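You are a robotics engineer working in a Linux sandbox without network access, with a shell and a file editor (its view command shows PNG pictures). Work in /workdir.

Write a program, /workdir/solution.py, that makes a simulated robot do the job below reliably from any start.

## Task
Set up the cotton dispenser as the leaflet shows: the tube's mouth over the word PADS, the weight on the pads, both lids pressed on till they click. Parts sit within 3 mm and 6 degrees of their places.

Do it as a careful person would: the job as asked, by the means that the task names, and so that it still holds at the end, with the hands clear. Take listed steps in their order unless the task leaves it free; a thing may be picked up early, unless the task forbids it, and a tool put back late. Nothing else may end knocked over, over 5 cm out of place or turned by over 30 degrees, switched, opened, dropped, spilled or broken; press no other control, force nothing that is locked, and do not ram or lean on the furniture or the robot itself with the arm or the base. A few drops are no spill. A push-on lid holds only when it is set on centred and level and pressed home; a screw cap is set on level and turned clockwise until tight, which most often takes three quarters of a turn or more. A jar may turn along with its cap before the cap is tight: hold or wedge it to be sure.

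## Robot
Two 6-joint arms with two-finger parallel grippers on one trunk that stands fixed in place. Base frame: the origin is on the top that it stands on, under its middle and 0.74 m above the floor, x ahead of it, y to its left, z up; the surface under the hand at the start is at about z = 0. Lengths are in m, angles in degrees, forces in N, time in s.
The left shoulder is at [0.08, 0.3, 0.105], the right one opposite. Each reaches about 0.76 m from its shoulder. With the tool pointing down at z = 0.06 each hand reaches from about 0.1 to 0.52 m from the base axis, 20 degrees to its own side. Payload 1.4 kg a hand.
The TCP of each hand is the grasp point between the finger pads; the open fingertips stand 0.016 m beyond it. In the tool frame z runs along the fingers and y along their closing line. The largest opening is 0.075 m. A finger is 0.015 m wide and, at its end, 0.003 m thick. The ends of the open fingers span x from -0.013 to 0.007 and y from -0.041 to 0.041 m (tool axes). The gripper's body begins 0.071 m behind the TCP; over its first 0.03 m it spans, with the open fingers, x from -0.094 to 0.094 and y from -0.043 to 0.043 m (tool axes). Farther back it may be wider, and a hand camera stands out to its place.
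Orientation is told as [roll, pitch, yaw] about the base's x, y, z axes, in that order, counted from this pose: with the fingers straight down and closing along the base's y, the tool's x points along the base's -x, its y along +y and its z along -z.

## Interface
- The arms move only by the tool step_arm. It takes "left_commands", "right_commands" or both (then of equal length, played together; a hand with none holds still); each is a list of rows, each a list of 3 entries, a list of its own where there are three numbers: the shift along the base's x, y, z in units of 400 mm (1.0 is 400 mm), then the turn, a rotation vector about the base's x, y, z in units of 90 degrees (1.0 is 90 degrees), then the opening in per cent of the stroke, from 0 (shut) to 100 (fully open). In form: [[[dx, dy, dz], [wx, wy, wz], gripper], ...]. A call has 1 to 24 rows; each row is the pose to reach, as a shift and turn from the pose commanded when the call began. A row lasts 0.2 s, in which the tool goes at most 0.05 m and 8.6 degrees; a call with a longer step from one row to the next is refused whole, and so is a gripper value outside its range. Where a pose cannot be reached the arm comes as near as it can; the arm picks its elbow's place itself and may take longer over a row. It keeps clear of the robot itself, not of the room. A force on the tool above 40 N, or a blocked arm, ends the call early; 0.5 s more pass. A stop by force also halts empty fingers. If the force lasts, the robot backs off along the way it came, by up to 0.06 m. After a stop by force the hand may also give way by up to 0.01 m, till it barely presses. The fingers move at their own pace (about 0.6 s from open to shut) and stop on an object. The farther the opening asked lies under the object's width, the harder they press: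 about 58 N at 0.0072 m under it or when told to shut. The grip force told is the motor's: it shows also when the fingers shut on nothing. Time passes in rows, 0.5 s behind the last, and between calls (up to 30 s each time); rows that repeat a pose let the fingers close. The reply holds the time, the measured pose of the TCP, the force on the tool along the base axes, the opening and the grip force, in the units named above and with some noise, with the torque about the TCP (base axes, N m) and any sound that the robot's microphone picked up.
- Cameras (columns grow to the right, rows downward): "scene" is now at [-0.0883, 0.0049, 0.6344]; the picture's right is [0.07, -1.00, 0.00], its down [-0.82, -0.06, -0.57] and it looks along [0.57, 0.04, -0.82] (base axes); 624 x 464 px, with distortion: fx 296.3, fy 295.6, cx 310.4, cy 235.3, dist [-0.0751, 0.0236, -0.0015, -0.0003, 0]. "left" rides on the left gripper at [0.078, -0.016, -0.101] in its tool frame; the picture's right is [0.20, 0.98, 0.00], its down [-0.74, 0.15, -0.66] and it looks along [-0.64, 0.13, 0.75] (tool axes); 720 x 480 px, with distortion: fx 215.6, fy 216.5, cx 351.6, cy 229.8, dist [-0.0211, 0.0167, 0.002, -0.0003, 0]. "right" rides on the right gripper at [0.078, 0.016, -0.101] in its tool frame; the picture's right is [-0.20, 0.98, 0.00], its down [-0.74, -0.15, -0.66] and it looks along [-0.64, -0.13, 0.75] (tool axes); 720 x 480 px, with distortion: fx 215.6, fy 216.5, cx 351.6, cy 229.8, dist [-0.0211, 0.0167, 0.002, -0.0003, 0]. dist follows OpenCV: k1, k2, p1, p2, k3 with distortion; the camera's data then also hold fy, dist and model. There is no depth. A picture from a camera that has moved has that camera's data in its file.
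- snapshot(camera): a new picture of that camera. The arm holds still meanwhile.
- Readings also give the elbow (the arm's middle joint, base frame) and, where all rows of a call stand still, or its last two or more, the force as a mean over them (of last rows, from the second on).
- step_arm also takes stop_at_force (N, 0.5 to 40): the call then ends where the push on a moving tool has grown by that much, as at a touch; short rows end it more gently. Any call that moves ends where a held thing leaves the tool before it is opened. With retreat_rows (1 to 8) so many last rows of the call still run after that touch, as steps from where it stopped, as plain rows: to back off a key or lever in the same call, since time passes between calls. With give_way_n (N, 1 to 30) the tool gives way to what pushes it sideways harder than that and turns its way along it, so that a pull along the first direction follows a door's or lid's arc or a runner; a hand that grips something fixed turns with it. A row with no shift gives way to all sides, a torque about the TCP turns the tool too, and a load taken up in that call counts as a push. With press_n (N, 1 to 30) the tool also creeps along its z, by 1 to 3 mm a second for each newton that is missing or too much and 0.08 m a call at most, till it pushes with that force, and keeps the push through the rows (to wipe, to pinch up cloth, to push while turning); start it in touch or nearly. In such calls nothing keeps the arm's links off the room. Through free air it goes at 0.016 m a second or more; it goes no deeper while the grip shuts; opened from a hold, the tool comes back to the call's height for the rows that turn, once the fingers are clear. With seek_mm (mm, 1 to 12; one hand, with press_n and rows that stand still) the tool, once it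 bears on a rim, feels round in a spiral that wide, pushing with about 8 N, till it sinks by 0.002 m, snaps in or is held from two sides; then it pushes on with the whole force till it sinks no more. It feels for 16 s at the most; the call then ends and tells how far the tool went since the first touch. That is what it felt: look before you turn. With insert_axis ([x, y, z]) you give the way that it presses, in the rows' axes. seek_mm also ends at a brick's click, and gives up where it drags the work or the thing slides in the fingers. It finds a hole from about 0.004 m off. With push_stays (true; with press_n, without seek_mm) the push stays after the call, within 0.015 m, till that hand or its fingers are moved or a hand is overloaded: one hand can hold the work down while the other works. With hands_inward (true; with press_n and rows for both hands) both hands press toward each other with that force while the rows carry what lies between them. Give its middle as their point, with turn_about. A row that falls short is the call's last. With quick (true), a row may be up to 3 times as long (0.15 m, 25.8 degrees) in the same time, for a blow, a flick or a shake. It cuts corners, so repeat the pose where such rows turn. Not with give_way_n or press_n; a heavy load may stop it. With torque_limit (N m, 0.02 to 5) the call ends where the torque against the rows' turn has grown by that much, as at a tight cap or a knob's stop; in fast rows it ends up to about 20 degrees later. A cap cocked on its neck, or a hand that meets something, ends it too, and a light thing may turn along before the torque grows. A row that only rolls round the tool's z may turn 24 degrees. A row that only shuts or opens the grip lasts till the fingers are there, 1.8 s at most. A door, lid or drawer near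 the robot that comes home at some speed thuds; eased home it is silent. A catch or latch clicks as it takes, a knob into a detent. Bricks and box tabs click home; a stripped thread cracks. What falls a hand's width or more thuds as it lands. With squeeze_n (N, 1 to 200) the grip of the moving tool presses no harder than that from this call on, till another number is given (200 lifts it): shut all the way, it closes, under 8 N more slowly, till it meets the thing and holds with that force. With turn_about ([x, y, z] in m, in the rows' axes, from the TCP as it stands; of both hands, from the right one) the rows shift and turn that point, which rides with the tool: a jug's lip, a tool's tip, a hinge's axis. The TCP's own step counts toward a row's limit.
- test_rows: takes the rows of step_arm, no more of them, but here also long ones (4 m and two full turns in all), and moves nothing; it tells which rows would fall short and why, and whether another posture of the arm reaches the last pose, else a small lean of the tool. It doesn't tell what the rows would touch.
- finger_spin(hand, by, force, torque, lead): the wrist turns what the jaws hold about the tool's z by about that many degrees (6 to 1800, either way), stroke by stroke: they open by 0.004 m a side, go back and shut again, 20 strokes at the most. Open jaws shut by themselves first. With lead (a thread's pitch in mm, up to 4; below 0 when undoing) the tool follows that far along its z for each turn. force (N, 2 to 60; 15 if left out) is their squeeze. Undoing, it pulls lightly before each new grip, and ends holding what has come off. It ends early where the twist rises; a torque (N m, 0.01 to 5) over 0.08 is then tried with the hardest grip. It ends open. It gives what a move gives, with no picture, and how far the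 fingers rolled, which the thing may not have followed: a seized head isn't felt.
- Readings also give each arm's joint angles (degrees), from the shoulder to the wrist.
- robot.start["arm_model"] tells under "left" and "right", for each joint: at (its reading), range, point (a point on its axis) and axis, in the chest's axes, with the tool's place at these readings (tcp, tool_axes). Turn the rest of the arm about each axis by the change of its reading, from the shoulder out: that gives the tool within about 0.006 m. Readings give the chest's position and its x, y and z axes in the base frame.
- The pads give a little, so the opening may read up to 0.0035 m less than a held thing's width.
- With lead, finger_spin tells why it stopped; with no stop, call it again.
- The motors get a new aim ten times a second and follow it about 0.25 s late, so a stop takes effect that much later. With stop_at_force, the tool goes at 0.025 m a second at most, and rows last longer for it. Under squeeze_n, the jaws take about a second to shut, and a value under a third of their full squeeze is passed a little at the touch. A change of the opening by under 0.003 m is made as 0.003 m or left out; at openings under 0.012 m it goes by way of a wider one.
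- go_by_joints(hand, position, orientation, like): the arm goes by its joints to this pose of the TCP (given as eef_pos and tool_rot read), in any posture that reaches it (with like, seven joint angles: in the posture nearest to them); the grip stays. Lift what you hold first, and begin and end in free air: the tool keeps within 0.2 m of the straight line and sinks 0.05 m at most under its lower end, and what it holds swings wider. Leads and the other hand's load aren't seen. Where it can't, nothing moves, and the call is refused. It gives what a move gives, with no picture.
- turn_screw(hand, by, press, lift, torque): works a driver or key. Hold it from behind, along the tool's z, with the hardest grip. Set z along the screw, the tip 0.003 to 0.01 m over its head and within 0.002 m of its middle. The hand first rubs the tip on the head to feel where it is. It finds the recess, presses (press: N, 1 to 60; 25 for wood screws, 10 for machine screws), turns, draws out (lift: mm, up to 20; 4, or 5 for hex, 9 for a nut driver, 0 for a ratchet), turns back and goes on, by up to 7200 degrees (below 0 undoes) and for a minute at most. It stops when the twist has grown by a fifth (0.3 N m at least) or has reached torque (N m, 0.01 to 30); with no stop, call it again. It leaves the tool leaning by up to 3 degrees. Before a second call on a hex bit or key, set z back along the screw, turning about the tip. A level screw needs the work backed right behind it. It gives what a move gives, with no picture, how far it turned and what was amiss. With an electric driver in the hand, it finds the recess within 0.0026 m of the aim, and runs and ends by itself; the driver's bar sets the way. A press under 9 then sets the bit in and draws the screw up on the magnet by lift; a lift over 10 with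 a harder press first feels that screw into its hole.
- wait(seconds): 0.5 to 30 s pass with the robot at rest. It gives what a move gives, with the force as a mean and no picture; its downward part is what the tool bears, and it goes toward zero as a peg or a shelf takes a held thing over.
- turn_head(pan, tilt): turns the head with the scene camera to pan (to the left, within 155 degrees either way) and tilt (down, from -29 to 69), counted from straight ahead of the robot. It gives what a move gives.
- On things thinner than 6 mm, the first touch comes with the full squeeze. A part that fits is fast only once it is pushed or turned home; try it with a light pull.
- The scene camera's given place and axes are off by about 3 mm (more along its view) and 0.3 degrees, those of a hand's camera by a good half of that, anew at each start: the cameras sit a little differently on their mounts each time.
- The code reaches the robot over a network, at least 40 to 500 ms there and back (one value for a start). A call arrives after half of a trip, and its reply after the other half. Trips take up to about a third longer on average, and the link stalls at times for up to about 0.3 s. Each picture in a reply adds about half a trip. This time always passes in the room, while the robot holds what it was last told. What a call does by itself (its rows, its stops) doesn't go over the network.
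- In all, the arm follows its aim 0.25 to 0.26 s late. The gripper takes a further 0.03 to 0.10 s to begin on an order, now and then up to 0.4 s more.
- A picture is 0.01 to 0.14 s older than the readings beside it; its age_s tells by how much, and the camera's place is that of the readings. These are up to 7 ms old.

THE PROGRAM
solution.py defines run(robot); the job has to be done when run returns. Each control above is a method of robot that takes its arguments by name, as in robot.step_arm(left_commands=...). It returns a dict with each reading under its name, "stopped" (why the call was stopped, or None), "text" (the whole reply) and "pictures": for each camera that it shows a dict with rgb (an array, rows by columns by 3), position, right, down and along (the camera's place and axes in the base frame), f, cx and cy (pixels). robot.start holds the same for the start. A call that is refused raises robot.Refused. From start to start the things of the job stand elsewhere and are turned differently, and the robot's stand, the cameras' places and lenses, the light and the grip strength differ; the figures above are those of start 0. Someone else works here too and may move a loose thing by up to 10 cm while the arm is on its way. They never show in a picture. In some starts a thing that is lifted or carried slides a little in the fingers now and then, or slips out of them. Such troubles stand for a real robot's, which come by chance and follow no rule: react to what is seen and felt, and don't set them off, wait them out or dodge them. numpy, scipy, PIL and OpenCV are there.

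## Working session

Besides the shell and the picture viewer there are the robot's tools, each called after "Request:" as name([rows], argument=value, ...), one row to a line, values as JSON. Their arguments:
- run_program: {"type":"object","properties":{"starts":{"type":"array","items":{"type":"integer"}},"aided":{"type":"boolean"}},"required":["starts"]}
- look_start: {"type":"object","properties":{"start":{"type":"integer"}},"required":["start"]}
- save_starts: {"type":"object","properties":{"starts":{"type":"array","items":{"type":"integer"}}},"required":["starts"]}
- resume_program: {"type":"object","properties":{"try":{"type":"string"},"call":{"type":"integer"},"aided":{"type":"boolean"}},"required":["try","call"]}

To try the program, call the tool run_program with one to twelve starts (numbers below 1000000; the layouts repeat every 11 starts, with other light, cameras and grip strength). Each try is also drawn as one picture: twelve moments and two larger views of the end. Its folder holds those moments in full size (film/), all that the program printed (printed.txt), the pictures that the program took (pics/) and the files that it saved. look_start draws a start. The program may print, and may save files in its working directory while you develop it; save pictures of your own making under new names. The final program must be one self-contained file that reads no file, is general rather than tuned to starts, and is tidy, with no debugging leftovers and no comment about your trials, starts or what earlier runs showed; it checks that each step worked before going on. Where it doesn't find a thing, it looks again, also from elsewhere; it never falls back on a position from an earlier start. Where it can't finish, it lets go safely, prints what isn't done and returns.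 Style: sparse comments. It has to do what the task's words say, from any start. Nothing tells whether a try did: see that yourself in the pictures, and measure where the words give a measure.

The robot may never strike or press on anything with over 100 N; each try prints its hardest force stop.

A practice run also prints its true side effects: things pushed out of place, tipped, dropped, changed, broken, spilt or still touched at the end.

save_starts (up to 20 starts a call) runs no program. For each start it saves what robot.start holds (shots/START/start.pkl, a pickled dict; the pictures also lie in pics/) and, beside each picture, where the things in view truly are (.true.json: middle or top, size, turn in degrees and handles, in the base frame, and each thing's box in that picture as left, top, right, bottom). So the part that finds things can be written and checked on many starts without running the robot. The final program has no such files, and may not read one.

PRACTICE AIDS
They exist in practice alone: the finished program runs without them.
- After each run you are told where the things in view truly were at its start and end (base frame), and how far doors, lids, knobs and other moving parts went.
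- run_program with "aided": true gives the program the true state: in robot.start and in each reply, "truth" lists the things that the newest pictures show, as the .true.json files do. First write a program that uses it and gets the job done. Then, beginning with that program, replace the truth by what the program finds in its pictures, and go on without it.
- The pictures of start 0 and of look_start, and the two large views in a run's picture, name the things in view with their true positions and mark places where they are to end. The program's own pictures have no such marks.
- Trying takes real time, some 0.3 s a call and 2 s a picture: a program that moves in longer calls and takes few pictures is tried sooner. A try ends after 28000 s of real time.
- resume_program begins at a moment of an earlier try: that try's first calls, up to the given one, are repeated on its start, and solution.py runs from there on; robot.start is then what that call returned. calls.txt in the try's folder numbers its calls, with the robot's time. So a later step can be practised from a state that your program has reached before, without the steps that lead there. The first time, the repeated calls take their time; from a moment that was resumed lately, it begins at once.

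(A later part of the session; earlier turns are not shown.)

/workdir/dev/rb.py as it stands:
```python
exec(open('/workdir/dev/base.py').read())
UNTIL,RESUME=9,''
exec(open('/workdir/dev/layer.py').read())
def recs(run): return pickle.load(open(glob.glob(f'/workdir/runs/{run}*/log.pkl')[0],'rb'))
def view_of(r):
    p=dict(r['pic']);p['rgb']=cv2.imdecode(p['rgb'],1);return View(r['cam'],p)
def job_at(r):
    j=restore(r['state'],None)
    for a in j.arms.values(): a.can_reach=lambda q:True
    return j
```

```bash
cd /workdir && cat src/j_hands.py src/g_arm.py src/c_parts.py
```

```text
# ---------------------------------------------------------------- moving the hands

class Hands:
    """Moves a tool, or the part in it, to poses of the filter's world. One arm is out at a time."""

    SCATTER = np.array([0.09, 0, 0.3, 0.2, 0.08, 0.15]) * DEG

    def __init__(self, world, arms, planner):
        self.world, self.arms, self.planner = world, arms, planner

    def park(self, but=None):
        for arm in self.arms.values():
            if arm is not but and np.abs(arm.q - PARKED).max() > 5 * DEG:
                arm.follow(self.planner.route(arm, PARKED), 0.04)

    def travel(self, arm, T):
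        self.park(but=arm)
        arm.follow(self.planner.route(arm, self.world.aim(arm.hand, T)), 0.025 if arm.load() else 0.035)

    def slide(self, arm, T, free=True):
        arm.follow(self.planner.line(arm, T), 0.012 if free else 0.006, free)

    def rise(self, arm, height):
        z = arm.pose[2, 3]
        arm.follow([self.planner.via(arm.hand, arm.q, z + height * t) for t in (0.25, 0.5, 0.75, 1)], 0.012)

    def miss(self, arm, key, goal):
        """How far the tool or the held part is from the goal, and how each joint would move it."""
        T = self.world.pose(key)
        J = jacobian(arm.hand, arm.q + self.world.offset(arm.hand), (inv(self.world.pose(arm.tool)) @ T)[:3, 3])
        return np.r_[(goal - T)[:3, 3], rotvec(goal[:3, :3] @ T[:3, :3].T)], J

    def trim(self, arm, key, goal, tolerance, lenience=1.3):
        """Sets the other joints so that the shoulder alone leads to the goal. True if they were set."""
        for stroke in range(8):
            error, J = self.miss(arm, key, goal)
            weigh = (np.eye(6) - np.outer(J[:, 1] / J[2, 1], np.eye(6)[2])) / tolerance[:, None]
            error, J = weigh @ error, weigh @ J
            worst = max(np.hypot(*error[:2]), np.hypot(*error[3:5]), abs(error[5]))
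            if worst < (0.8 + 0.1 * stroke if stroke else lenience):
                break
            options = []
            for joints in (list(c) for n in range(1, 6) for c in combinations((0, 2, 3, 4, 5), n)):
                turn, A = np.zeros(6), J[:, joints]
                turn[joints] = np.linalg.solve(A.T @ A + np.eye(len(joints)) / (3 * DEG) ** 2, A.T @ error)
                left = np.r_[error - J @ turn, turn / (3 * DEG)]
                options.append((left @ left + 0.3 * np.linalg.norm(A * self.SCATTER[joints]), turn))
            turn = min(options, key=lambda option: option[0])[1]
            arm.stroke(arm.q + turn, (turn != 0) * np.where(arm.heading, arm.heading, 1))
        return stroke == 0

    def lower(self, arm, key, goal, slack):
        """Turns the shoulder till the goal's height is near or something bears; gives the rest."""
        for extra in (0.1 * DEG, 0.35 * DEG, 0.6 * DEG):
            error, J = self.miss(arm, key, goal)
            if -error[2] > slack:
                arm.bow(error[2] / J[2, 1] + extra)
        return -self.miss(arm, key, goal)[0][2]

    def close_in(self, arm, goal, tolerance):
        """Takes the tool the last millimetres. Beside the robot's own body the jaws narrow, and nearly there will do."""
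        for narrower in (0, 10 * MM, 0):
            with suppress(Shortfall):
                arm.grip(max(arm.opening - narrower, 0))
                self.trim(arm, arm.tool, goal, tolerance)
                self.lower(arm, arm.tool, goal, 2 * MM)
                return
            if np.linalg.norm(self.miss(arm, arm.tool, goal)[0][:3]) < 3 * MM:
                return
        raise Trouble(f'the {arm.hand} arm does not get close enough')


# ---------------------------------------------------------------- driving an arm

class Arm:
    """Drives one arm through postures, with each joint's command led ahead by its friction."""

    STIFFNESS = np.array([80.0, 80, 80, 10, 10, 10])

    def __init__(self, robot, hand, world):
        self.robot, self.hand, self.world, self.tool = robot, hand, world, (hand, 'tool')
        self.heading, self.drag = np.zeros(6), np.zeros((2, 6))
        self.read(robot.start)
        self.first, self.bias, self.evidence = self.pose, np.zeros(3), 0.04 * np.eye(3)
        self.command, self.opening, self.hold, self.clicks = self.pose, self.width, None, 0
        world.add_arm(hand, self.q, inv(self.pose) @ View(hand, robot.start['pictures'][hand]).told)

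    def read(self, reply):
        turn = Rotation.from_euler('xyz', reply[self.hand + '_tool_rot'], degrees=True).as_matrix()
        self.pose = frame(reply[self.hand + '_eef_pos'], turn @ DOWN)
        self.q, self.width = inverse(self.hand, self.pose), reply[self.hand + '_width']

    def sync(self, pose):
        """Takes over the pose that comes with a picture, with the steady bias that the plain readings have."""
        A = np.eye(3) - (pose @ inv(self.first))[:3, :3]
        gap = np.clip((self.pose - pose)[:3, 3] - A @ self.bias, -1.5 * MM, 1.5 * MM)
        self.evidence += A.T @ A
        self.bias += np.linalg.solve(self.evidence, A.T @ gap)
        self.pose = frame(A @ self.bias) @ pose
        self.q = inverse(self.hand, self.pose)
        self.world.move(self.hand, self.q, self.heading)

    def load(self):
        return next((part for part in self.world.parts() if self.world.parent[part] == self.tool), None)

    def grips(self):
        return -4.5 * MM < self.width - self.hold.width < 2.5 * MM

    def rows(self, poses):
        grip, turn, rows = float(np.clip(100 * self.opening / STROKE, 0, 100)), np.zeros(3), []
        for T in poses:
            short = rotvec(T[:3, :3] @ self.command[:3, :3].T)
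            turn = short if np.linalg.norm(short - turn) < np.pi else short - 2 * np.pi * unit(short)
            rows.append([((T - self.command)[:3, 3] / 0.4).tolist(), (turn / (90 * DEG)).tolist(), grip])
        return {self.hand + '_commands': rows}

    def can_reach(self, postures):
        return 'fall short' not in self.robot.test_rows(**self.rows(forward(self.hand, postures)))['text']

    def play(self, poses, **options):
        try:
            reply = self.robot.step_arm(**self.rows(poses), **options)
        except self.robot.Refused as refusal:
            raise Trouble(f'the {self.hand} arm refused a move ({refusal})') from None
        self.read(reply)
        self.world.move(self.hand, self.q, self.heading)
        self.clicks += 'snap' in reply['text'] or 'click' in reply['text']
        if reply['stopped']:
            self.command = self.pose
            raise Trouble(f"the {self.hand} arm was stopped ({reply['stopped']})")
        if 'out of reach' in reply['text']:
            self.reset()
            raise Shortfall(f'the {self.hand} arm fell short')
        self.command = poses[-1]

    def reset(self):
        """Rows count from the commanded pose, so it is set anew once it is no longer known."""
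        for T in (self.pose, self.command):
            with suppress(self.robot.Refused):
                turn = Rotation.from_matrix(T[:3, :3] @ DOWN).as_euler('xyz', degrees=True)
                self.read(self.robot.go_by_joints(hand=self.hand, position=T[:3, 3].tolist(), orientation=turn.tolist()))
                self.command = T
                return self.world.move(self.hand, self.q, self.heading)

    def send(self, postures):
        poses = [self.command]
        for T in forward(self.hand, np.array(postures)):
            last, way = poses[-1], untwist(inv(poses[-1]) @ T)
            n = int(max(np.linalg.norm(way[:3]) / 0.048, np.linalg.norm(way[3:]) / (8.3 * DEG))) + 1
            poses += [last @ twist(way * (k + 1) / n) for k in range(n)]
        for i in range(1, len(poses), 24):
            self.play(poses[i:i + 24])

    def lead(self, q, way):
        """The command under which joints that come the given way (0: at rest) stop at q."""
        T, joints, _ = skeleton(self.hand, q * [0, 1, 1, 1, 1, 1])
        load = abs(np.dot([2.0, 2.3, 1.1], np.r_[joints[2:4, 0], T[0, 3]] - joints[1, 0]))
        friction = np.array([0.45, 0.15 + load, 1.25, 1.2, 1.05, 0.9]) * DEG
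        return q + way * friction + (self.drag[0] * (1 - way) + self.drag[1] * (1 + way)) / 2

    def learn(self, goal, way):
        if np.abs(goal - self.q).max() > 3.5 * DEG:
            raise Trouble(f'something holds the {self.hand} arm back')
        miss = np.clip(goal - self.q, -DEG, DEG)
        self.drag = np.clip(self.drag + 0.45 * miss * [way < 0, way > 0], -1.5 * DEG, 1.5 * DEG)

    def follow(self, path, pace=0.03, free=True):
        """Goes through the postures, easing in and out; pace is the longest row."""
        path = np.vstack([self.q, path])
        shift = np.linalg.norm(np.diff(forward(self.hand, path)[:, :3, 3], axis=0), axis=1)
        gone = np.r_[0, np.cumsum(np.maximum(shift, 0.25 * np.abs(np.diff(path, axis=0)).max(1)) + 1e-9)]
        n = int(gone[-1] / pace) + 3
        speed = np.minimum(np.minimum(np.arange(n), np.arange(n)[::-1]) + 1, 3)
        at = np.r_[0, np.cumsum(speed)] / speed.sum() * gone[-1]
        path = np.array([np.interp(at, gone, joint) for joint in path.T]).T
        ways = np.sign(np.diff(path, axis=0)) * (np.ptp(path, axis=0) > 0.25 * DEG)
        rows = [self.lead(q, way) for q, way in zip(path[1:], ways)]
        self.heading = np.where(ways[-1], ways[-1], self.heading)
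        self.send(rows + rows[-1:] * 2 + [self.lead(path[-1], 0)])
        if free:
            self.learn(path[-1], ways[-1] * (ways[-1] * (path[-1] - path[-6:][0]) > 0.7 * DEG))

    def stroke(self, goal, way):
        """Backs joints off and runs them up to the goal: from rest they would stick, then jump."""
        self.heading = np.where(way, way, self.heading)
        self.send([self.lead(goal - way * 0.8 * DEG, -way)] * 2 + [self.lead(goal, way)] * 3 + [self.lead(goal, 0)])
        self.learn(goal, way)

    def bow(self, angle, push=0.0):
        """Turns the shoulder alone, then bears down with push newtons; the other joints hold."""
        way = np.eye(6)[1] * np.sign(angle)
        brace = -push * jacobian(self.hand, self.q, TIP)[2] / self.STIFFNESS
        rows = [self.lead(self.q + way * abs(angle) * t, way) + brace * t for t in (0.3, 0.7, 1, 1, 1)]
        self.heading = np.where(way, way, self.heading)
        self.send(rows + [self.lead(self.q + way * abs(angle) / 2, 0)])

    def rest(self):
        self.send([self.lead(self.q, 0)] * 3)

    def grip(self, opening, squeeze=None):
        unchanged, self.opening = opening == self.opening, min(opening, STROKE)
        for _ in range(0 if unchanged else 6):
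            before = self.width
            self.play([self.command] * 2, **({'squeeze_n': squeeze} if squeeze else {}))
            if abs(self.width - before) < 0.4 * MM or abs(self.width - self.opening) < MM:
                break


class Grip:
    """A way to hold a part, given in millimetres and degrees.

    tip: height of the fingertips. width: between the jaws. lean: of the part when it is put down.
    slant, spread: the best angle between the fingers and the part's axis, and its latitude.
    grasps: tool poses in the part's frame, by slant and yaw, with the finger pads on that axis.
    """

    def __init__(self, tip, width, lean=0, slant=15, spread=20):
        self.tip, self.width, self.lean = tip * MM, width * MM, lean * DEG
        slants = np.r_[-180:-40:10, 50:180:10] * DEG if lean else TILTS
        self.costs = (((np.abs(slants) if lean else slants)[:, None] / DEG - slant) / spread) ** 2
        height = (tip + 6 * np.cos(slants) + 5.5 * np.abs(np.sin(slants))) * MM
        axes = pointing(YAWS, slants[:, None])
        self.grasps = frame(UP * height[:, None, None] - axes[..., 2] * 10 * MM, axes)


class Part:
    """What is known of a part beforehand, given in millimetres, degrees and newtons.

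    body: solids for collision checks. period: the turn after which it looks the same, 0 if round.
    home, seat: the part that takes it, and its place there. entry: height of that part's opening.
    play: room to each side there. grips: the usual one, and one to shift it when that won't do.
    shape, aloft, fallen: how it looks on the table, off it, and fallen over by one of the leans.
    """

    def __init__(self, name, shape, body, period, home=None, seat=(0, 0, 0), entry=0,
                 play=0, squeeze=0, grips=(None,), aloft=None, fallen=None, leans=(90,)):
        self.name, self.shape, self.body, self.period = name, shape, np.array(body) * MM, period * DEG
        self.home, self.seat, self.entry, self.play = home, frame(np.array(seat) * MM), entry * MM, play * MM
        self.squeeze, self.grips, self.grip = squeeze, grips, grips[0]
        self.aloft, self.fallen, self.leans = aloft or shape, fallen or shape, np.array(leans) * DEG
        self.height, self.radius = self.body[:, 3].max(), np.hypot(*self.body[:, :2].T).max()
        self.screen = shape if shape.solids else fallen or Shape().solid(*body[0])
        a = np.arange(8) * np.pi / 4
        around = np.c_[np.cos(a), np.sin(a)]
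        self.hull = np.array([(*p, z) for hx, hy, z0, z1 in self.body for z in np.linspace(z0, z1, 3)
                              for p in (around.round() * [hx, hy] if hy else around * hx)])

    def shape_at(self, T, on_table=False):
        if lean_of(T) > 45 * DEG:
            return self.fallen
        return self.shape.on_table() if on_table else self.aloft if T[2, 3] > 8 * MM else self.shape

    def grips_at(self, T):
        return self.grips[1:] if lean_of(T) > 120 * DEG else self.grips if lean_of(T) > 45 * DEG else self.grips[:1]

    def leaning(self, lean):
        """Its pose on the table at that lean, with its middle over the origin."""
        T = frame(R=spin(0, lean)) @ frame(-UP * self.height / 2)
        return raised(T, -apply(T, self.hull)[:, 2].min())


def block_shape():
    shape = Shape(6).rect(102, 46, 28, TOP, cut=6).rect(102, 46, 0.4, cut=6, weight=0.3).solid(102, 46, 0, 28)
    shape.ring(27.8, 28, BRIGHT, at=(-61.5, -0.4), sign=-1).ring(19.8, 28, BRIGHT, at=(66.25, -0.4), sign=-1)
    shape.rect(24.9, 24.9, 28, BRIGHT, at=(6.4, -0.4), sign=-1)
    for z, out in ((6.1, -1), (22.3, 1)):
        shape.line((-92, -46.2, z), (92, -46.2, z), (0, 0, out), BRIGHT, weight=0.5)
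    return shape


def bottle():
    return Shape().ring(18.6, 2.3, TEAL).barrel(18.6, 3, 74, TEAL).solid(18.6, 0, 2.3, 76).cylinder(11.85, 86.8, 106)


def knob():
    return Shape(3, BAMBOO).cylinder(8.7, 15, 27.7, 0.4, 0.5)


def band():
    shape = Shape(3).ring(17, 22.5, PINK, rise=-1).ring(17, 51.7, PINK, rise=1)
    return shape.barrel(17, 22.5, 51.7, PINK).solid(17, 0, 3, 70)


def disc(top):
    shape = Shape(3).ring(22.45, top).solid(22.45, 0, top - 0.25, top).solid(5.5, 0, top, 22)
    return shape.ring(6.6, 23, TOP, weight=0.4).solid(6.6, 0, 22, 23)


def beaker(walls):
    shape = Shape(5, BRIGHT, 0.27).rect(22.55, 22.55, 88, RIM, 1.8).rect(20.55, 20.55, 6.5, weight=0.5)
    return shape.barrel(4, 5, 84, weight=walls, core=20)


def flank():
    """The upper side of the lying jar, on which its thick floor shows as a darker band."""
    shape = Shape(3)
    for y, z, out in ((23, 0.7, -1), (21, 6.3, -1), (23, 87.5, 1)):
        shape.line((-18, y, z), (18, y, z), (0, 0, out), BRIGHT)
    return shape


JAR_FLANK = flank()
LEAFLETS = [Part('leaflet', Shape(10).rect(210, 148.5, 0, BRIGHT), [(212, 150, -40, 0)], 360) for _ in range(2)]
LEAFLET_STANCE = frame((0, 0, 0.138), spin(0, 58.7 * DEG))
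BLOCK = Part('block', block_shape(), [(102, 46, 0, 28)], 360)
TUBE = Part(
    'tube', Shape(proof=0.27).ring(25.4, 118.2, RIM, 2.4).barrel(26.95, 6, 112, BRIGHT, 0.4)
    .ring(24.35, 18.1, BRIGHT, weight=0.4).window(26.95, 43.3, 18.7, 44.6, TRIM, 1.6, 1.3),
    [(27, 0, 0, 118)], 360, BLOCK, (-61.5, -0.4, 14), entry=28, play=0.8, squeeze=30,
    grips=[Grip(94, 54), Grip(18, 54, 90, 120, 40)], fallen=Shape(5, proof=0.42).drum(27, 0, 118), leans=(90, 180))
PADS = Part(
    'pad stack', Shape().cylinder(22.4, 2.3, 65.3, foot=0.7),
    [(22.5, 0, 0, 66)], 0, TUBE, (0, 0, 18), entry=118, play=1.6, squeeze=20,
    grips=[Grip(50, 45), Grip(27, 45, 90, 90)], fallen=Shape(4, BRIGHT).drum(22.4, 0.5, 65.3))
WEIGHT = Part(
    'weight', disc(7.3),
    [(23, 0, 0, 8), (7, 0, 8, 23)], 0, TUBE, (0, 0, 84), entry=118, play=1.3, squeeze=40,
    grips=[Grip(11, 13, spread=12), Grip(0, 45, 45, 90)], aloft=disc(6.6).ring(22.45, 1, FOOT),
    fallen=Shape(3).ring(22.45, 0).solid(22.45, 0, 0, 0.3), leans=(135,))
ROUND_LID = Part(
    'round lid', knob().cylinder(26.8, 7.9, 15.2).cylinder(23.4, 3, 7.9, 0.4),
    [(27, 0, 0, 15), (8, 0, 15, 28)], 0, TUBE, (0, 0, 110.7), entry=118, play=1.2, squeeze=40,
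    grips=[Grip(16.5, 16), Grip(5, 54, 45, 90)], leans=(145,))
JAR = Part(
    'jar', beaker(0.5),
    [(24, 24, 0, 88)], 90, BLOCK, (6.4, -0.4, 14), entry=28, play=0.9, squeeze=30,
    grips=[Grip(64, 48), Grip(16, 48, 90, 120, 40)],
    aloft=beaker(0.3).barrel(1.5, 8, 84, weight=0.3, core=19.8).rect(23.4, 23.4, 1.2, FOOT, cut=4),
    fallen=Shape(5, proof=0.42).box(23.3, 0.7, 87.5), leans=(90, 180))
BUDS = Part(
    'bud sheaf', band(),
    [(18, 0, 0, 73)], 0, JAR, (0, 0, 6), entry=88, play=2.5, squeeze=20,
    grips=[Grip(52, 35), Grip(30, 35, 90, 90)], fallen=band().barrel(17, 3, 13, BRIGHT).barrel(17, 61, 71, BRIGHT))
SQUARE_LID = Part(
    'square lid', knob().rect(23.9, 23.9, 14.9, TOP).rect(23.9, 23.9, 8.2).solid(23.9, 23.9, 8.2, 14.9)
    .rect(20.8, 20.8, 3, weight=0.4).solid(20.8, 20.8, 3, 8.2),
    [(24, 24, 0, 15), (8, 0, 15, 28)], 90, JAR, (0, 0, 80.5), entry=88, play=1.2, squeeze=40,
    grips=[Grip(16.5, 16), Grip(5, 48, 45, 90)], leans=(90, 142))
TONER = Part(
    'toner', bottle().window(18.7, 68.6, 28, 62.5, TEAL),
    [(19, 0, 0, 84), (12, 0, 84, 106)], 360, BLOCK, (66.25, -0.4, 14), entry=28, play=0.8, squeeze=40,
    grips=[Grip(88, 24), Grip(40, 37, 90, 90)], fallen=bottle())
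STEPS = (TUBE, PADS, WEIGHT, ROUND_LID, JAR, BUDS, SQUARE_LID, TONER)
LIDS = (ROUND_LID, SQUARE_LID)
TWO_ENDED = (TUBE, PADS, JAR, BUDS)
```

```bash
cd /workdir && cat src/i_plan.py; cat dev/u1.py; diff -r src dev/src_037
```

```text
# ---------------------------------------------------------------- planning

PARKED = np.array([0, -38, -8, -50, 0, 0]) * DEG
ATTITUDES = pointing(YAWS, TILTS[:, None])
CLUTTER = ((0.03, 0.035), (0.17, 0.125))  # what stands beyond the tape: how far from it, how high
REGRASP = 3.0
Transfer = namedtuple('Transfer', 'cost arm grip grasp turn spot')


def gape(width):
    return min(width + 24 * MM, STROKE)


def hover(part):
    """How far above its grasp the hand is clear of the part."""
    return part.height - part.grip.tip + 0.025


def sunk(part):
    """Height of the part's foot in its home when the fingers let go; wide grips can't follow it in."""
    return max(part.seat[2, 3], part.entry - part.grip.tip + (-15 if part is WEIGHT else 3) * MM)


def righted(T):
    """The pose in which a part comes to rest that is let go on the table at T."""
    return upright(*T[:2, 3], 0, yaw_of(T)) if lean_of(T) < 60 * DEG else T


def depth_into(body, P):
    """Signed distance of points from a part's solids."""
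    best = np.inf
    for hx, hy, z0, z1 in body:
        x, y, z = np.abs(P[..., 0]), np.abs(P[..., 1]), np.abs(P[..., 2] - (z0 + z1) / 2) - (z1 - z0) / 2
        d = np.array([x - hx, y - hy, z] if hy else [np.hypot(x, y) - hx, z])
        best = np.minimum(best, np.linalg.norm(d.clip(0), axis=0) + np.minimum(d.max(0), 0))
    return best


class Planner:
    """Chooses postures and ways that keep clear of everything known."""

    def __init__(self, world, arms):
        self.world, self.arms, self.wall, self.tape = world, arms, 0.7, -0.55
        self.whim, self.dice = 0.0, np.random.default_rng(0)  # so that a failed grasp isn't tried for ever

    def table(self, past_tape=0.005):
        return np.array([[0.06, self.tape - past_tape], [0.62, self.wall]])

    def clearance(self, hand, q, width, ignore=(), load=None):
        """Least distance for each posture; load holds the points of a carried part in the tool frame."""
        world = self.world
        P, radii = balls(hand, q + world.offset(hand), width)
        P = apply(world.stand(hand), P)
        if load is not None:
            P, radii = np.concatenate([apply(world.reach(hand, q), load), P], 1), np.r_[np.zeros(len(load)), radii]
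        gaps = [P[..., 2] + 0.01, self.wall - P[..., 1], np.hypot(P[..., 0], P[..., 1]) - 0.045]
        for part in world.parts():
            if part not in ignore and world.parent[part] != (hand, 'tool'):
                gaps.append(depth_into(part.body, apply(inv(world.pose(part)), P)))
        other = next(side for side in SIDES if side != hand)
        centres, sizes = balls(other, PARKED[None], STROKE)
        gaps += [np.linalg.norm(P - c, axis=-1) - r - 0.04 for c, r in zip(centres[0, :-2:3], sizes[:-2:3])]
        gaps.append(depth_into([(0.062, 0, -0.2, 0.07), (0.045, 0.12, -0.2, -0.03)], P - ROOTS[other]))
        gaps += [np.hypot((P[..., 1] - self.tape + far).clip(0), (P[..., 2] - high).clip(0)) + 0.01 for far, high in CLUTTER]
        return (np.min(gaps, 0) - radii).min(1)

    def cost(self, hand, poses, width, ignore=(), lifts=(0,)):
        """How awkward each tool pose is, with the ways straight up from it; inf if it won't do."""
        q = self.world.aim(hand, raised(poses.reshape(-1, 4, 4), np.array(lifts)[:, None]))
        slack = leeway(q).min(0)
        able = (slack > 2.5 * DEG) & (q[..., 2].min(0) > -60 * DEG)
        cost = np.full(len(slack), np.inf)
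        if able.any():
            gap = np.min([self.clearance(hand, level[able], width, ignore) for level in q], 0)
            room = np.min([elbow_room(hand, level[able], width) for level in q], 0)
            cost[able] = (((q[0, able, 4:] / [50 * DEG, 70 * DEG]) ** 2).sum(1)
                          + (q[0, able, 1].clip(0) / (55 * DEG)) ** 4
                          + ((q[:, able, 2].min(0) + 40 * DEG).clip(None, 0) / (10 * DEG)) ** 2
                          + ((10 * DEG - slack[able]).clip(0) / (3.5 * DEG)) ** 2
                          + np.where(room > 2 * MM, ((0.016 - room).clip(0) / 0.004) ** 2, np.inf)
                          + np.where(gap > 2 * MM, ((0.022 - gap).clip(0) / 0.005) ** 2, np.inf))
        return cost.reshape(poses.shape[:-2])

    def blindness(self, hand, poses, point, ignore):
        """A cost for each tool pose from which the shoulder or other parts stand in the camera's view."""
        world = self.world
        eyes = (poses @ world.told[hand])[..., :3, 3]
        share = np.linspace(0.3, 0.7, 5).reshape(-1, *[1] * (eyes.ndim - 1))
        P = eyes + share[..., None] * (point - eyes)
        free = [depth_into(part.body, apply(inv(world.pose(part)), P)) for part in world.parts() if part not in ignore]
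        free.append(depth_into([(0.055, 0, -0.2, 0.03)], P - ROOTS[hand]))
        return ((0.06 - (np.min(free, 0) / share).min(0)).clip(0) / 0.02) ** 2

    def ease(self, part, grip, T, width, rise=0.0, ignore=()):
        """Cost of each grasp of the part at T, by hand, tilt and yaw."""
        poses, clear = T @ grip.grasps, hover(part)
        level = np.abs(poses[..., 2, 1]) < (0.1 if lean_of(T) > 30 * DEG else 0.4)
        costs = np.full((2, *level.shape), np.inf)
        for cost, hand in zip(costs, SIDES):
            cost[level] = self.cost(hand, poses[level], width, [part, *ignore], (0, clear / 2, max(clear, rise)))
        return costs

    def taking(self, part, grip, start):
        G, middle = grip.grasps, apply(start, UP * part.height / 2)
        costs = self.ease(part, grip, start, gape(grip.width)) + grip.costs
        for cost, hand in zip(costs, SIDES):
            cost += self.blindness(hand, start @ G, middle, [part, BLOCK])
            cost += self.whim * (self.dice.random(grip.costs.shape) + self.dice.random())
            if part is TONER:  # its turn shows only in the label
                cost += (((G @ self.world.told[hand])[..., 1, 3] - 0.02).clip(0) / 0.025) ** 2
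        return costs

    def homing(self, part):
        entry, depth = self.world.pose(part.home) @ upright(*part.seat[:2, 3], part.entry), part.entry - sunk(part)
        costs = self.ease(part, part.grip, raised(entry, -depth), part.grip.width + 8 * MM, depth + 0.015,
                          [part.home] * (part.home is not BLOCK))
        ignore = [part, part.home, BLOCK, PADS, WEIGHT, BUDS]
        return costs + [self.blindness(hand, entry @ part.grip.grasps, entry[:3, 3], ignore) for hand in SIDES]

    def transfer(self, part, grip, take, give, spot=None):
        """The grasp that costs least at both ends, where the part's symmetry leaves its turn free."""
        step = 1 if grip.lean and part.period > np.pi else max(1, round(part.period / YAWS[1]))
        total = sum(cost.reshape(2, len(grip.costs), -1, step).min(2) for cost in (take, give))
        total = total[..., :1] if part.period == 90 * DEG else total
        h, t, k = np.unravel_index(total.argmin(), total.shape)
        i, j = (k + step * cost[h, t, k::step].argmin() for cost in (take, give))
        return Transfer(total[h, t, k], self.arms[list(SIDES)[h]], grip, grip.grasps[t, i], YAWS[j] - YAWS[i], spot)

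    def open_table(self, part, near, far, border, room):
        """A grid of points on the table that leave room to the arms' feet and to all other parts."""
        across = np.arange(self.tape + border, self.wall - border - 0.04, 0.04)
        P = np.array(list(product(np.arange(near, far, 0.04), across, [0.01])))
        gaps = [depth_into(other.body, apply(inv(self.world.pose(other)), P))
                for other in self.world.parts() if other is not part]
        return P[np.min(gaps + [np.hypot(*(P - root)[:, :2].T) - 0.06 for root in ROOTS.values()], 0) > room]

    def free_spots(self, part, grip, turns):
        """Poses on the table in which the grip can leave the part."""
        P = self.open_table(part, 0.2, 0.46, 0.06, 0.04 + max(part.radius, part.height / 2 if grip.lean else 0))
        return np.array([upright(x, y, 0, yaw) @ part.leaning(grip.lean) for x, y, _ in P for yaw in turns])

    def next_move(self, part):
        """The transfer home, or one to a spot on the table from which that is handier; else None."""
        start, home = self.world.pose(part), self.homing(part)

        def leaving(grip, spot):
            return self.ease(part, grip, spot, gape(grip.width))

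        def onward(T):
            give = home
            if lean_of(T) > 45 * DEG:
                give = np.full(home.shape, 3 * REGRASP) + leaving(part.grip, upright(*T[:2, 3])).min(2, keepdims=True)
            return self.transfer(part, part.grip, self.taking(part, part.grip, T), give)

        best = onward(start)
        least = best.cost - REGRASP if lean_of(start) < 45 * DEG else np.inf
        for grip in part.grips_at(start):
            take = self.taking(part, grip, start)
            turns = YAWS[::12] if grip.lean or part.period > np.pi else YAWS[:12:6] if part.period else [0]
            for spot in self.free_spots(part, grip, turns):
                total = 3 * np.linalg.norm((spot - start)[:2, 3])
                if total + take.min() + 0.3 < least:
                    first = self.transfer(part, grip, take, leaving(grip, spot), spot)
                    total += first.cost
                    if total + 0.3 < least and (total := total + onward(righted(spot)).cost) < least:
                        best, least = first, total
        return best if np.isfinite(least) else None

    def rest_for(self, arm, part):
        """A spot on the table where the arm can put down the part as it holds it."""
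        rolls = YAWS[::12 if part.period == 90 * DEG else 4] if arm.hold.lean else np.zeros(1)
        spots = (self.free_spots(part, arm.hold, YAWS[::3])[:, None] @ upright(0, 0, 0, rolls)).reshape(-1, 4, 4)
        far = np.linalg.norm(spots[:, :2, 3] - self.world.pose(part)[:2, 3], axis=1)
        hold = self.world.value[part]
        return self.best([arm.hand], spots @ inv(hold), gape(arm.width), [part], (0, 0.03), lambda hand: 5 * far)[1] @ hold

    def best(self, hands, poses, width, ignore=(), lifts=(0,), bias=lambda hand: 0):
        """The handiest arm and pose among the tool poses."""
        costs = np.array([(self.cost(hand, poses, width, ignore, lifts) + bias(hand)).ravel() for hand in hands])
        h, i = np.unravel_index(costs.argmin(), costs.shape)
        if np.isinf(costs[h, i]):
            raise Trouble('no arm reaches the place')
        return self.arms[list(hands)[h]], poses.reshape(-1, 4, 4)[i]

    def viewpoint(self, hands, point, ignore=()):
        """An arm and a new pose from which its camera sees a point on the table."""
        far = (np.array([[0.175], [0.11]]) / np.cos(TILTS))[..., None]
        poses = frame(point - ATTITUDES[..., 2] * far[..., None], ATTITUDES)
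        cost = ((TILTS[:, None] - 10 * DEG) / (25 * DEG)) ** 2 + ((far - 0.175) / 0.05) ** 2
        cost = cost + self.whim * np.cos(YAWS - self.dice.choice(YAWS))

        def bias(hand):
            same = np.linalg.norm((poses @ self.world.told[hand] - self.world.pose(hand))[..., :3, 3], axis=-1) < 0.05
            return cost + 2 * same + self.blindness(hand, poses, point, [BLOCK, *ignore])

        return self.best(hands, poses, STROKE, bias=bias)

    def line(self, arm, T):
        """Postures along the straight way to a tool pose."""
        start = self.world.pose(arm.tool)
        way = untwist(inv(start) @ T)
        path = self.world.aim(arm.hand, np.array([start @ twist(way * t) for t in np.linspace(0.125, 1, 8)]))
        if leeway(path).min() < min(0.0, leeway(arm.q) - DEG):
            raise Trouble(f'the {arm.hand} arm has no straight way to its goal')
        return path

    def via(self, hand, q, height, band=(0, 1)):
        """A posture like q with the tool at the given height, drawn into a band round the shoulder."""
        T = forward(hand, q)
        out = (T[:3, 3] - ROOTS[hand]) * [1, 1, 0]
        point = ROOTS[hand] * [1, 1, 0] + unit(out) * np.clip(np.linalg.norm(out), *band) + UP * height
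        leans = spin(2, q[0]) @ spin(1, -np.arange(0, 60, 2) * DEG) @ spin(2, -q[0])
        postures = inverse(hand, frame(point, leans @ T[:3, :3]))
        able = leeway(postures) > 4 * DEG
        return postures[able.argmax()] if able.any() else q

    def route(self, arm, goal):
        """Postures along a way to the goal posture."""
        world, hand = self.world, arm.hand
        if leeway(goal) < 0:
            raise Trouble(f'the goal is beyond the reach of the {hand} arm')
        load = arm.load() and apply(world.value[arm.load()], arm.load().hull)
        heights = forward(hand, np.array([arm.q, goal]))[:, 2, 3]
        ways = [[arm.q, goal]]
        for rise, band in product((0.02, 0.05, 0.08, 0.12, 0.16, 0.21), ((0, 1), (0.22, 0.4), (0.25, 0.3))):
            stops = [self.via(hand, q, max(z, heights.min() + rise), band) for q, z in zip(ways[0], heights)]
            ways.append([arm.q, *stops, goal])
        rated = []
        for stops in ways:
            path = np.vstack([np.linspace(a, b, int(np.abs(b - a).max() / (2.5 * DEG)) + 2)[1:]
                              for a, b in zip(stops, stops[1:])])
            T = world.reach(hand, path)
            low = apply(T, TIP[None] if load is None else load)[..., 2].min(1)
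            gap = np.minimum(self.clearance(hand, path, arm.width, load=load), elbow_room(hand, path, arm.width) + 0.002)
            length = np.linalg.norm(np.diff(T[:, :3, 3], axis=0), axis=1).sum()
            if gap.min() > min(0.006, gap[0] - 0.002, gap[-1] - 0.002):
                risk = 300 * ((0.035 - gap).clip(0) ** 2).sum() + 50 * ((0.05 - low).clip(0) ** 2).sum()
                rated.append((length + risk, path))
        for _, path in sorted(rated, key=lambda way: way[0])[:8]:
            if arm.can_reach(path[::-(len(path) // 8 + 1)][::-1]):
                return path
        raise Trouble(f'the {hand} arm finds no free way')


exec(open('/workdir/dev/rb.py').read())
import sys
PART={'buds':BUDS,'pads':PADS,'weight':WEIGHT}[sys.argv[1]]
out=[]
for d in sorted(glob.glob('/workdir/runs/0%s_*'%sys.argv[2])):
    if not glob.glob(d+'/log.pkl'): continue
    R=pickle.load(open(d+'/log.pkl','rb'));pics=[r for r in R if r['kind']=='pic']
    txt=open(d+'/out.txt').read()
    import re
    m=list(re.finditer(r'\[(\d+) \d+\] == insert '+PART.name+r'.*?\[(\d+) \d+\] == true in block',txt,re.S))
    if not m: continue
    n=int(m[-1].group(2));k=[i for i,r in enumerate(pics) if r['n']==n]
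    if not k or k[0]+1>=len(pics): continue
    k=k[0];a,b,c=pics[k-1:k+2]
    ja,jc=job_at(a),job_at(c);ta,tb=loads(a['truth']),loads(b['truth'])
    if a['cam']=='scene' or PART not in jc.world.value: continue
    T=ja.world.pose((a['cam'],'tool'));y=unit(T[:3,1]*[1,1,0]);x=np.cross(y,UP);A=np.array([x,y])
    tilt=np.degrees(np.arcsin(T[:3,2]@x))
    mv=A@(np.array(tb[PART]['centre'])-ta[PART]['centre'])/MM
    tru=A@(np.array(tb[PART]['centre'])-tb[PART.home]['centre'])/MM
    est=A@(jc.world.pose(PART)-jc.world.pose(PART.home))[:3,3]/MM
    lean=np.degrees(A@ja.world.pose(PART)[:3,2])
    H=inv(ja.world.pose(PART.home));low=apply(H@T,np.vstack(fingers(FINGER_OUTLINE,.035))*MM)[:,2].min()-PART.entry
    rel=H@ja.world.pose(PART);foot=A@(ja.world.pose(PART)-ja.world.pose(PART.home))[:3,3]/MM
    before=A@(np.array(ta[PART]['centre'])-ta[PART.home]['centre'])/MM
    out.append(np.r_[tilt,mv,tru,est,lean]);print('%.1f'%np.hypot(*mv),d[14:].replace('start',''),'low %.1f'%(low/MM),'z',ta[PART]['centre'][2],'yaw %.0f'%(wrap(np.arctan2(*(H[:3,:3]@y)[:2]),90*DEG)/DEG),'mv',mv.round(1),'before',before.round(1),'foot',foot.round(1),'lean',lean.round(1),'after',est.round(1),ta[PART].get('tilt'),ta[PART.home].get('tilt'))
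out=np.array(out);print(out.mean(0),out.std(0))
diff -r src/g_arm.py dev/src_037/g_arm.py
10c10
<         self.heading, self.drag = np.zeros(6), np.zeros((2, 6))
---
>         self.heading, self.drag, self.bias = np.zeros(6), np.zeros((2, 6)), np.zeros(3)
12d11
<         self.first, self.bias, self.evidence = self.pose, np.zeros(3), 0.04 * np.eye(3)
18,19c17,19
<         self.pose = frame(reply[self.hand + '_eef_pos'], turn @ DOWN)
<         self.q, self.width = inverse(self.hand, self.pose), reply[self.hand + '_width']
---
>         self.pose = frame(reply[self.hand + '_eef_pos'] + self.bias, turn @ DOWN)
>         self.q = inverse(self.hand, self.pose)
>         self.width, self.force = reply[self.hand + '_width'], np.array(reply[self.hand + '_force'])
22,28c22,24
<         """Takes over the pose that comes with a picture, with the steady bias that the plain readings have."""
<         A = np.eye(3) - (pose @ inv(self.first))[:3, :3]
<         gap = np.clip((self.pose - pose)[:3, 3] - A @ self.bias, -1.5 * MM, 1.5 * MM)
<         self.evidence += A.T @ A
<         self.bias += np.linalg.solve(self.evidence, A.T @ gap)
<         self.pose = frame(A @ self.bias) @ pose
<         self.q = inverse(self.hand, self.pose)
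---
>         """Takes over the pose that comes with a picture; the plain readings are a little off it."""
>         self.bias += 0.7 * (pose - self.pose)[:3, 3]
>         self.pose, self.q = pose, inverse(self.hand, pose)
```

```bash
cd /workdir && timeout 550 python dev/u1.py buds '[34][0-9]' 2>&1 | sort -rn | cut -c1-190 | head -80
```

```text
4.1 030_41 low 7.7 z 0.092 yaw 30 mv [ 4.  -1.1] before [-2.  1.] foot [0.5 0.2] lean [-0.6 -0.7] after [ 0. -0.] 2 0
3.2 040_113 low -4.6 z 0.083 yaw 30 mv [-2.3  2.2] before [-0.9 -0.5] foot [-0.4 -0.1] lean [1. 0.] after [-1.8  1.3] 1 0
3.2 036_99 low 5.8 z 0.091 yaw 7 mv [ 2.6 -1.8] before [0. 0.] foot [0.6 0.5] lean [0.4 0.1] after [ 2.2 -1.6] 0 0
3.2 030_48 low 5.6 z 0.09 yaw 37 mv [ 3.1 -0.3] before [-1.  -0.2] foot [ 0.2 -0.1] lean [-0.   0.1] after [1.2 0.1] 1 0
2.2 034_80 low 2.2 z 0.088 yaw 30 mv [-1.8  1.3] before [-0.5  0.9] foot [-0.5  1.2] lean [ 0.7 -0.3] after [-1.7  1.3] 1 0
2.2 033_75 low 7.5 z 0.091 yaw 31 mv [1.5 1.7] before [0. 0.] foot [ 0.5 -0.1] lean [ 0.4 -0.5] after [1.8 1. ] 1 0
2.0 032_64 low 1.0 z 0.085 yaw 30 mv [-1.9 -0.7] before [-0.3  0.9] foot [0.2 0.2] lean [1.1 0.4] after [-1.1  0.6] 1 0
1.4 036_100 low 4.0 z 0.09 yaw 22 mv [-1.4  0.2] before [-0.8 -0.6] foot [-0.   0.6] lean [0.3 0.2] after [-1.5 -0. ] 1 0
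1.4 033_70 low 2.7 z 0.088 yaw 37 mv [-0.8 -1.2] before [0. 0.] foot [-0.3  0.1] lean [0.5 0.5] after [-0.1 -0.3] 1 0
1.0 040_121 low 2.5 z 0.087 yaw 8 mv [-0.8 -0.6] before [0. 0.] foot [0.1 0.2] lean [0.9 0.3] after [-0.1  0. ] 1 0
1.0 036_101 low 2.9 z 0.089 yaw 29 mv [-0.1 -1. ] before [1.1 0.9] foot [0.3 0.2] lean [-0.3  0.5] after [0. 0.] 179 0
1.0 035_96 low 3.7 z 0.088 yaw 29 mv [-0. -1.] before [-1.  1.] foot [0.2 0.4] lean [0.6 0.2] after [-0.6  0.4] 0 0
1.0 035_89 low 5.9 z 0.09 yaw 23 mv [-0.6  0.8] before [ 0.6 -0.8] foot [ 0.6 -0.7] lean [ 0.4 -0. ] after [-0.1 -0.3] 0 0
1.0 035_73 low 7.0 z 0.094 yaw -44 mv [ 0.8 -0.6] before [-1.4 -0.2] foot [ 0.3 -0.5] lean [-0.5  0.8] after [0. 0.] 1 0
1.0 034_88 low 2.6 z 0.088 yaw 7 mv [0.8 0.6] before [0. 0.] foot [ 0.3 -0.5] lean [0.6 0.1] after [-0.1  0.5] 0 0
1.0 034_84 low 2.2 z 0.089 yaw 44 mv [-0.8  0.6] before [1.4 0.2] foot [1.  0.2] lean [ 0.3 -0.2] after [0.2 0.1] 1 0
1.0 034_81 low 1.6 z 0.089 yaw 36 mv [ 0.2 -1. ] before [-0.2  1. ] foot [ 0.2 -0.1] lean [0.4 0.7] after [0.5 0.3] 0 0
1.0 032_60 low 3.6 z 0.089 yaw 23 mv [-0.9 -0.5] before [-0.5  0.9] foot [-0.2 -0.1] lean [ 0.3 -0.4] after [-0.3  0.2] 0 0
1.0 032_58 low -1.8 z 0.085 yaw 29 mv [-0.9 -0.5] before [-0.5  0.9] foot [ 0.1 -0.3] lean [ 0.3 -0.3] after [0.1 0.8] 0 0
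1.0 032_55 low 5.7 z 0.091 yaw 6 mv [ 0.6 -0.8] before [-0.6  0.8] foot [ 0.2 -0.3] lean [ 0.3 -0.2] after [-0.5  0.4] 1 0
1.0 030_43 low 5.6 z 0.091 yaw 15 mv [1.  0.3] before [-2.2  0.4] foot [-0.1  0.2] lean [ 0.4 -0.2] after [ 0. -0.] 1 0
[36.32  0.03 -0.05 -0.21  0.22 -0.03  0.19  0.39 -0.  ] [4.31 0.89 0.56 1.02 0.72 0.62 0.46 0.29 0.31]
0.0 038_113 low 5.0 z 0.088 yaw 29 mv [0. 0.] before [0. 0.] foot [ 0.2 -0.4] lean [ 0.4 -0.6] after [0.  0.3] 0 0
0.0 038_111 low 2.4 z 0.09 yaw 23 mv [0. 0.] before [0.8 0.6] foot [0.4 0.4] lean [0.4 0.1] after [0.5 0.2] 0 0
0.0 036_108 low 3.1 z 0.09 yaw 30 mv [0. 0.] before [-0.9 -0.4] foot [ 0.5 -0.1] lean [0.2 0.2] after [0.  0.2] 0 0
0.0 036_107 low 3.2 z 0.089 yaw 31 mv [0. 0.] before [0. 0.] foot [0.7 0.3] lean [ 0.7 -0. ] after [0.3 0. ] 0 0
0.0 036_105 low 3.8 z 0.089 yaw 22 mv [0. 0.] before [0. 0.] foot [0.4 0. ] lean [ 0.5 -0.3] after [-0.3  0.4] 0 0
0.0 036_104 low 4.6 z 0.087 yaw 22 mv [0. 0.] before [0. 0.] foot [ 0.2 -0.6] lean [ 0.4 -0. ] after [-0.4  0.2] 1 0
0.0 036_103 low 2.2 z 0.086 yaw 35 mv [0. 0.] before [0. 0.] foot [0.4 0.6] lean [0.1 0.7] after [-0.3 -0.1] 0 0
0.0 036_102 low 3.2 z 0.088 yaw 30 mv [0. 0.] before [-0.5  0.9] foot [-0.6 -0.4] lean [ 0.2 -0.1] after [-0.1  0.7] 179 0
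0.0 035_97 low 4.5 z 0.091 yaw 29 mv [0. 0.] before [0. 0.] foot [ 0.2 -0.4] lean [0.3 0.4] after [-0.4  0.1] 0 0
0.0 035_95 low 2.9 z 0.09 yaw -44 mv [0. 0.] before [0. 0.] foot [-0.2 -0.4] lean [ 0.3 -0.3] after [ 0.2 -0.3] 1 0
0.0 035_94 low 4.0 z 0.09 yaw 23 mv [0. 0.] before [0. 0.] foot [ 0.2 -0.6] lean [0. 0.] after [0.2 0.5] 0 0
0.0 035_93 low 3.9 z 0.089 yaw 23 mv [0. 0.] before [-0.4 -1.4] foot [0.6 0.2] lean [ 0.3 -0.4] after [ 0.4 -0.8] 0 0
0.0 035_92 low 5.8 z 0.09 yaw 36 mv [0. 0.] before [0.8 1.2] foot [0.7 0.1] lean [0.8 0.1] after [0.8 0.5] 0 0
0.0 035_91 low 3.4 z 0.088 yaw 30 mv [0. 0.] before [0. 0.] foot [0.1 0.1] lean [ 0.6 -0.3] after [ 0.3 -0.2] 0 0
0.0 035_90 low 4.1 z 0.089 yaw 30 mv [0. 0.] before [0.1 1. ] foot [ 0.5 -0.2] lean [0.3 0.2] after [0. 0.] 0 0
0.0 035_86 low 5.2 z 0.09 yaw 31 mv [0. 0.] before [-0.9 -0.4] foot [-0.4 -0.1] lean [ 0.4 -0. ] after [-0.  0.] 0 0
0.0 034_87 low 3.7 z 0.088 yaw 14 mv [0. 0.] before [1.  0.3] foot [ 0.6 -0.1] lean [ 0.7 -0.1] after [ 0.8 -0.2] 0 0
0.0 034_85 low 3.3 z 0.088 yaw 29 mv [0. 0.] before [0. 1.] foot [-0.1  0.3] lean [ 0.3 -0. ] after [0.5 0.6] 0 0
0.0 034_83 low 2.1 z 0.09 yaw 23 mv [0. 0.] before [0. 0.] foot [ 0.3 -0.3] lean [ 0.4 -0.5] after [-0.1  0.5] 1 0
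0.0 034_82 low 2.1 z 0.088 yaw 22 mv [0. 0.] before [0.4 1.4] foot [ 0.2 -0.4] lean [ 0.4 -0.2] after [-0.   0.5] 1 0
0.0 034_79 low 4.3 z 0.088 yaw 30 mv [0. 0.] before [1. 1.] foot [ 0.1 -0.7] lean [0.5 0. ] after [-0.1  0.3] 0 0
0.0 034_74 low 5.0 z 0.09 yaw 23 mv [0. 0.] before [0. 0.] foot [ 0.5 -0.2] lean [ 0.6 -0.3] after [-0.5 -0.3] 0 0
0.0 034_73 low 3.1 z 0.09 yaw 45 mv [0. 0.] before [-1.4 -0.2] foot [-0.  0.] lean [-0.1  0.2] after [0. 0.] 0 0
0.0 033_78 low 4.3 z 0.09 yaw 22 mv [0. 0.] before [-0.6  0.8] foot [0.5 0.2] lean [ 0.3 -0.3] after [0.5 0.6] 0 0
0.0 033_77 low 9.8 z 0.09 yaw 8 mv [0. 0.] before [-0.8 -0.6] foot [-0.1 -0.2] lean [ 0.3 -0.1] after [-0.1 -0.2] 1 0
0.0 033_76 low 1.6 z 0.089 yaw 15 mv [0. 0.] before [1.  0.3] foot [0.1 0.2] lean [ 0.2 -0.2] after [-0.   0.9] 0 0
0.0 033_73 low 3.8 z 0.09 yaw 36 mv [0. 0.] before [0. 0.] foot [ 0.1 -0.4] lean [0.4 0.1] after [-0.8 -0.2] 0 0
0.0 033_72 low 2.7 z 0.09 yaw 23 mv [0. 0.] before [0. 0.] foot [0.5 0.1] lean [0.2 0.1] after [0.4 0.1] 0 0
0.0 033_71 low 4.5 z 0.09 yaw 22 mv [0. 0.] before [-0.9 -0.5] foot [-0.2 -0. ] lean [ 0.5 -0.2] after [ 0.3 -0.7] 1 0
0.0 033_69 low 2.8 z 0.086 yaw 30 mv [0. 0.] before [-0.5  0.9] foot [-0.6  0.5] lean [ 0.3 -0. ] after [-0.2  0.7] 0 0
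0.0 033_68 low 3.1 z 0.088 yaw 23 mv [0. 0.] before [ 1.  -0.2] foot [ 0.1 -0.2] lean [0.3 0.6] after [0.4 0.6] 1 0
0.0 033_67 low 5.2 z 0.09 yaw 21 mv [0. 0.] before [0.8 0.6] foot [0.6 0.1] lean [ 0.2 -0.4] after [0.4 0.4] 1 0
0.0 032_66 low 3.4 z 0.089 yaw 9 mv [0. 0.] before [-0.8 -0.6] foot [ 0.1 -0. ] lean [0.5 0.2] after [-0.4 -0.5] 0 0
0.0 032_65 low 1.3 z 0.087 yaw 17 mv [0. 0.] before [ 0.3 -0.9] foot [ 0.4 -0.4] lean [ 0.6 -0.3] after [ 0. -0.] 0 0
0.0 032_63 low 2.6 z 0.088 yaw 30 mv [0. 0.] before [0. 0.] foot [0.4 0.3] lean [0.5 0.1] after [ 0. -0.] 1 0
0.0 032_62 low 2.8 z 0.09 yaw -45 mv [0. 0.] before [0.6 0.8] foot [0.  0.1] lean [-0.1 -0.1] after [-0.3  0.4] 0 0
0.0 032_61 low 7.0 z 0.091 yaw 23 mv [0. 0.] before [0. 0.] foot [ 0.4 -0.3] lean [ 0.6 -0. ] after [ 0. -0.] 1 0
0.0 032_59 low 5.1 z 0.092 yaw 36 mv [0. 0.] before [-1.2  0.8] foot [0.3 0.5] lean [0.4 0.6] after [0.3 0.5] 0 0
0.0 032_57 low 4.1 z 0.088 yaw 28 mv [0. 0.] before [0. 0.] foot [0.1 0.2] lean [ 0.5 -0.1] after [0.3 0.4] 0 0
0.0 032_56 low 5.8 z 0.09 yaw 21 mv [0. 0.] before [-0.6  0.8] foot [0.2 0.1] lean [ 0.4 -0.2] after [0.2 0.3] 1 0
0.0 030_50 low 2.0 z 0.089 yaw 22 mv [0. 0.] before [-0.5  0.9] foot [ 0.1 -0.2] lean [0.6 0.1] after [-0.1  0.1] 1 0
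0.0 030_49 low 4.8 z 0.09 yaw 23 mv [0. 0.] before [-0.5  0.9] foot [0.3 0.1] lean [0.4 0. ] after [-0.7  0.4] 0 0
0.0 030_47 low -0.3 z 0.087 yaw 30 mv [0. 0.] before [-0.5  0.9] foot [-0.   0.3] lean [ 0.5 -0.2] after [-0.4  0.2] 0 0
0.0 030_46 low 1.9 z 0.088 yaw 28 mv [0. 0.] before [-0.9  1.1] foot [-0.3  0.1] lean [0.7 0.3] after [-0.5  0.2] 0 0
0.0 030_45 low 4.0 z 0.089 yaw 23 mv [0. 0.] before [-0.8 -0.6] foot [-0.2 -0.3] lean [0.6 0.2] after [-0.5 -0.6] 0 0
0.0 030_44 low 6.6 z 0.092 yaw 7 mv [0. 0.] before [-2.  1.] foot [ 0.7 -0.4] lean [ 0.3 -0.3] after [-0.5  0.9] 1 0
0.0 030_42 low 4.3 z 0.09 yaw 30 mv [0. 0.] before [-0.9 -0.3] foot [0.2 0.5] lean [1.  0.1] after [-0.3  0.2] 0 0
0.0 030_40 low 2.1 z 0.089 yaw 45 mv [0. 0.] before [-0.8  0.6] foot [-0.   0.3] lean [ 0.5 -0.1] after [-0.   0.4] 0 0
```

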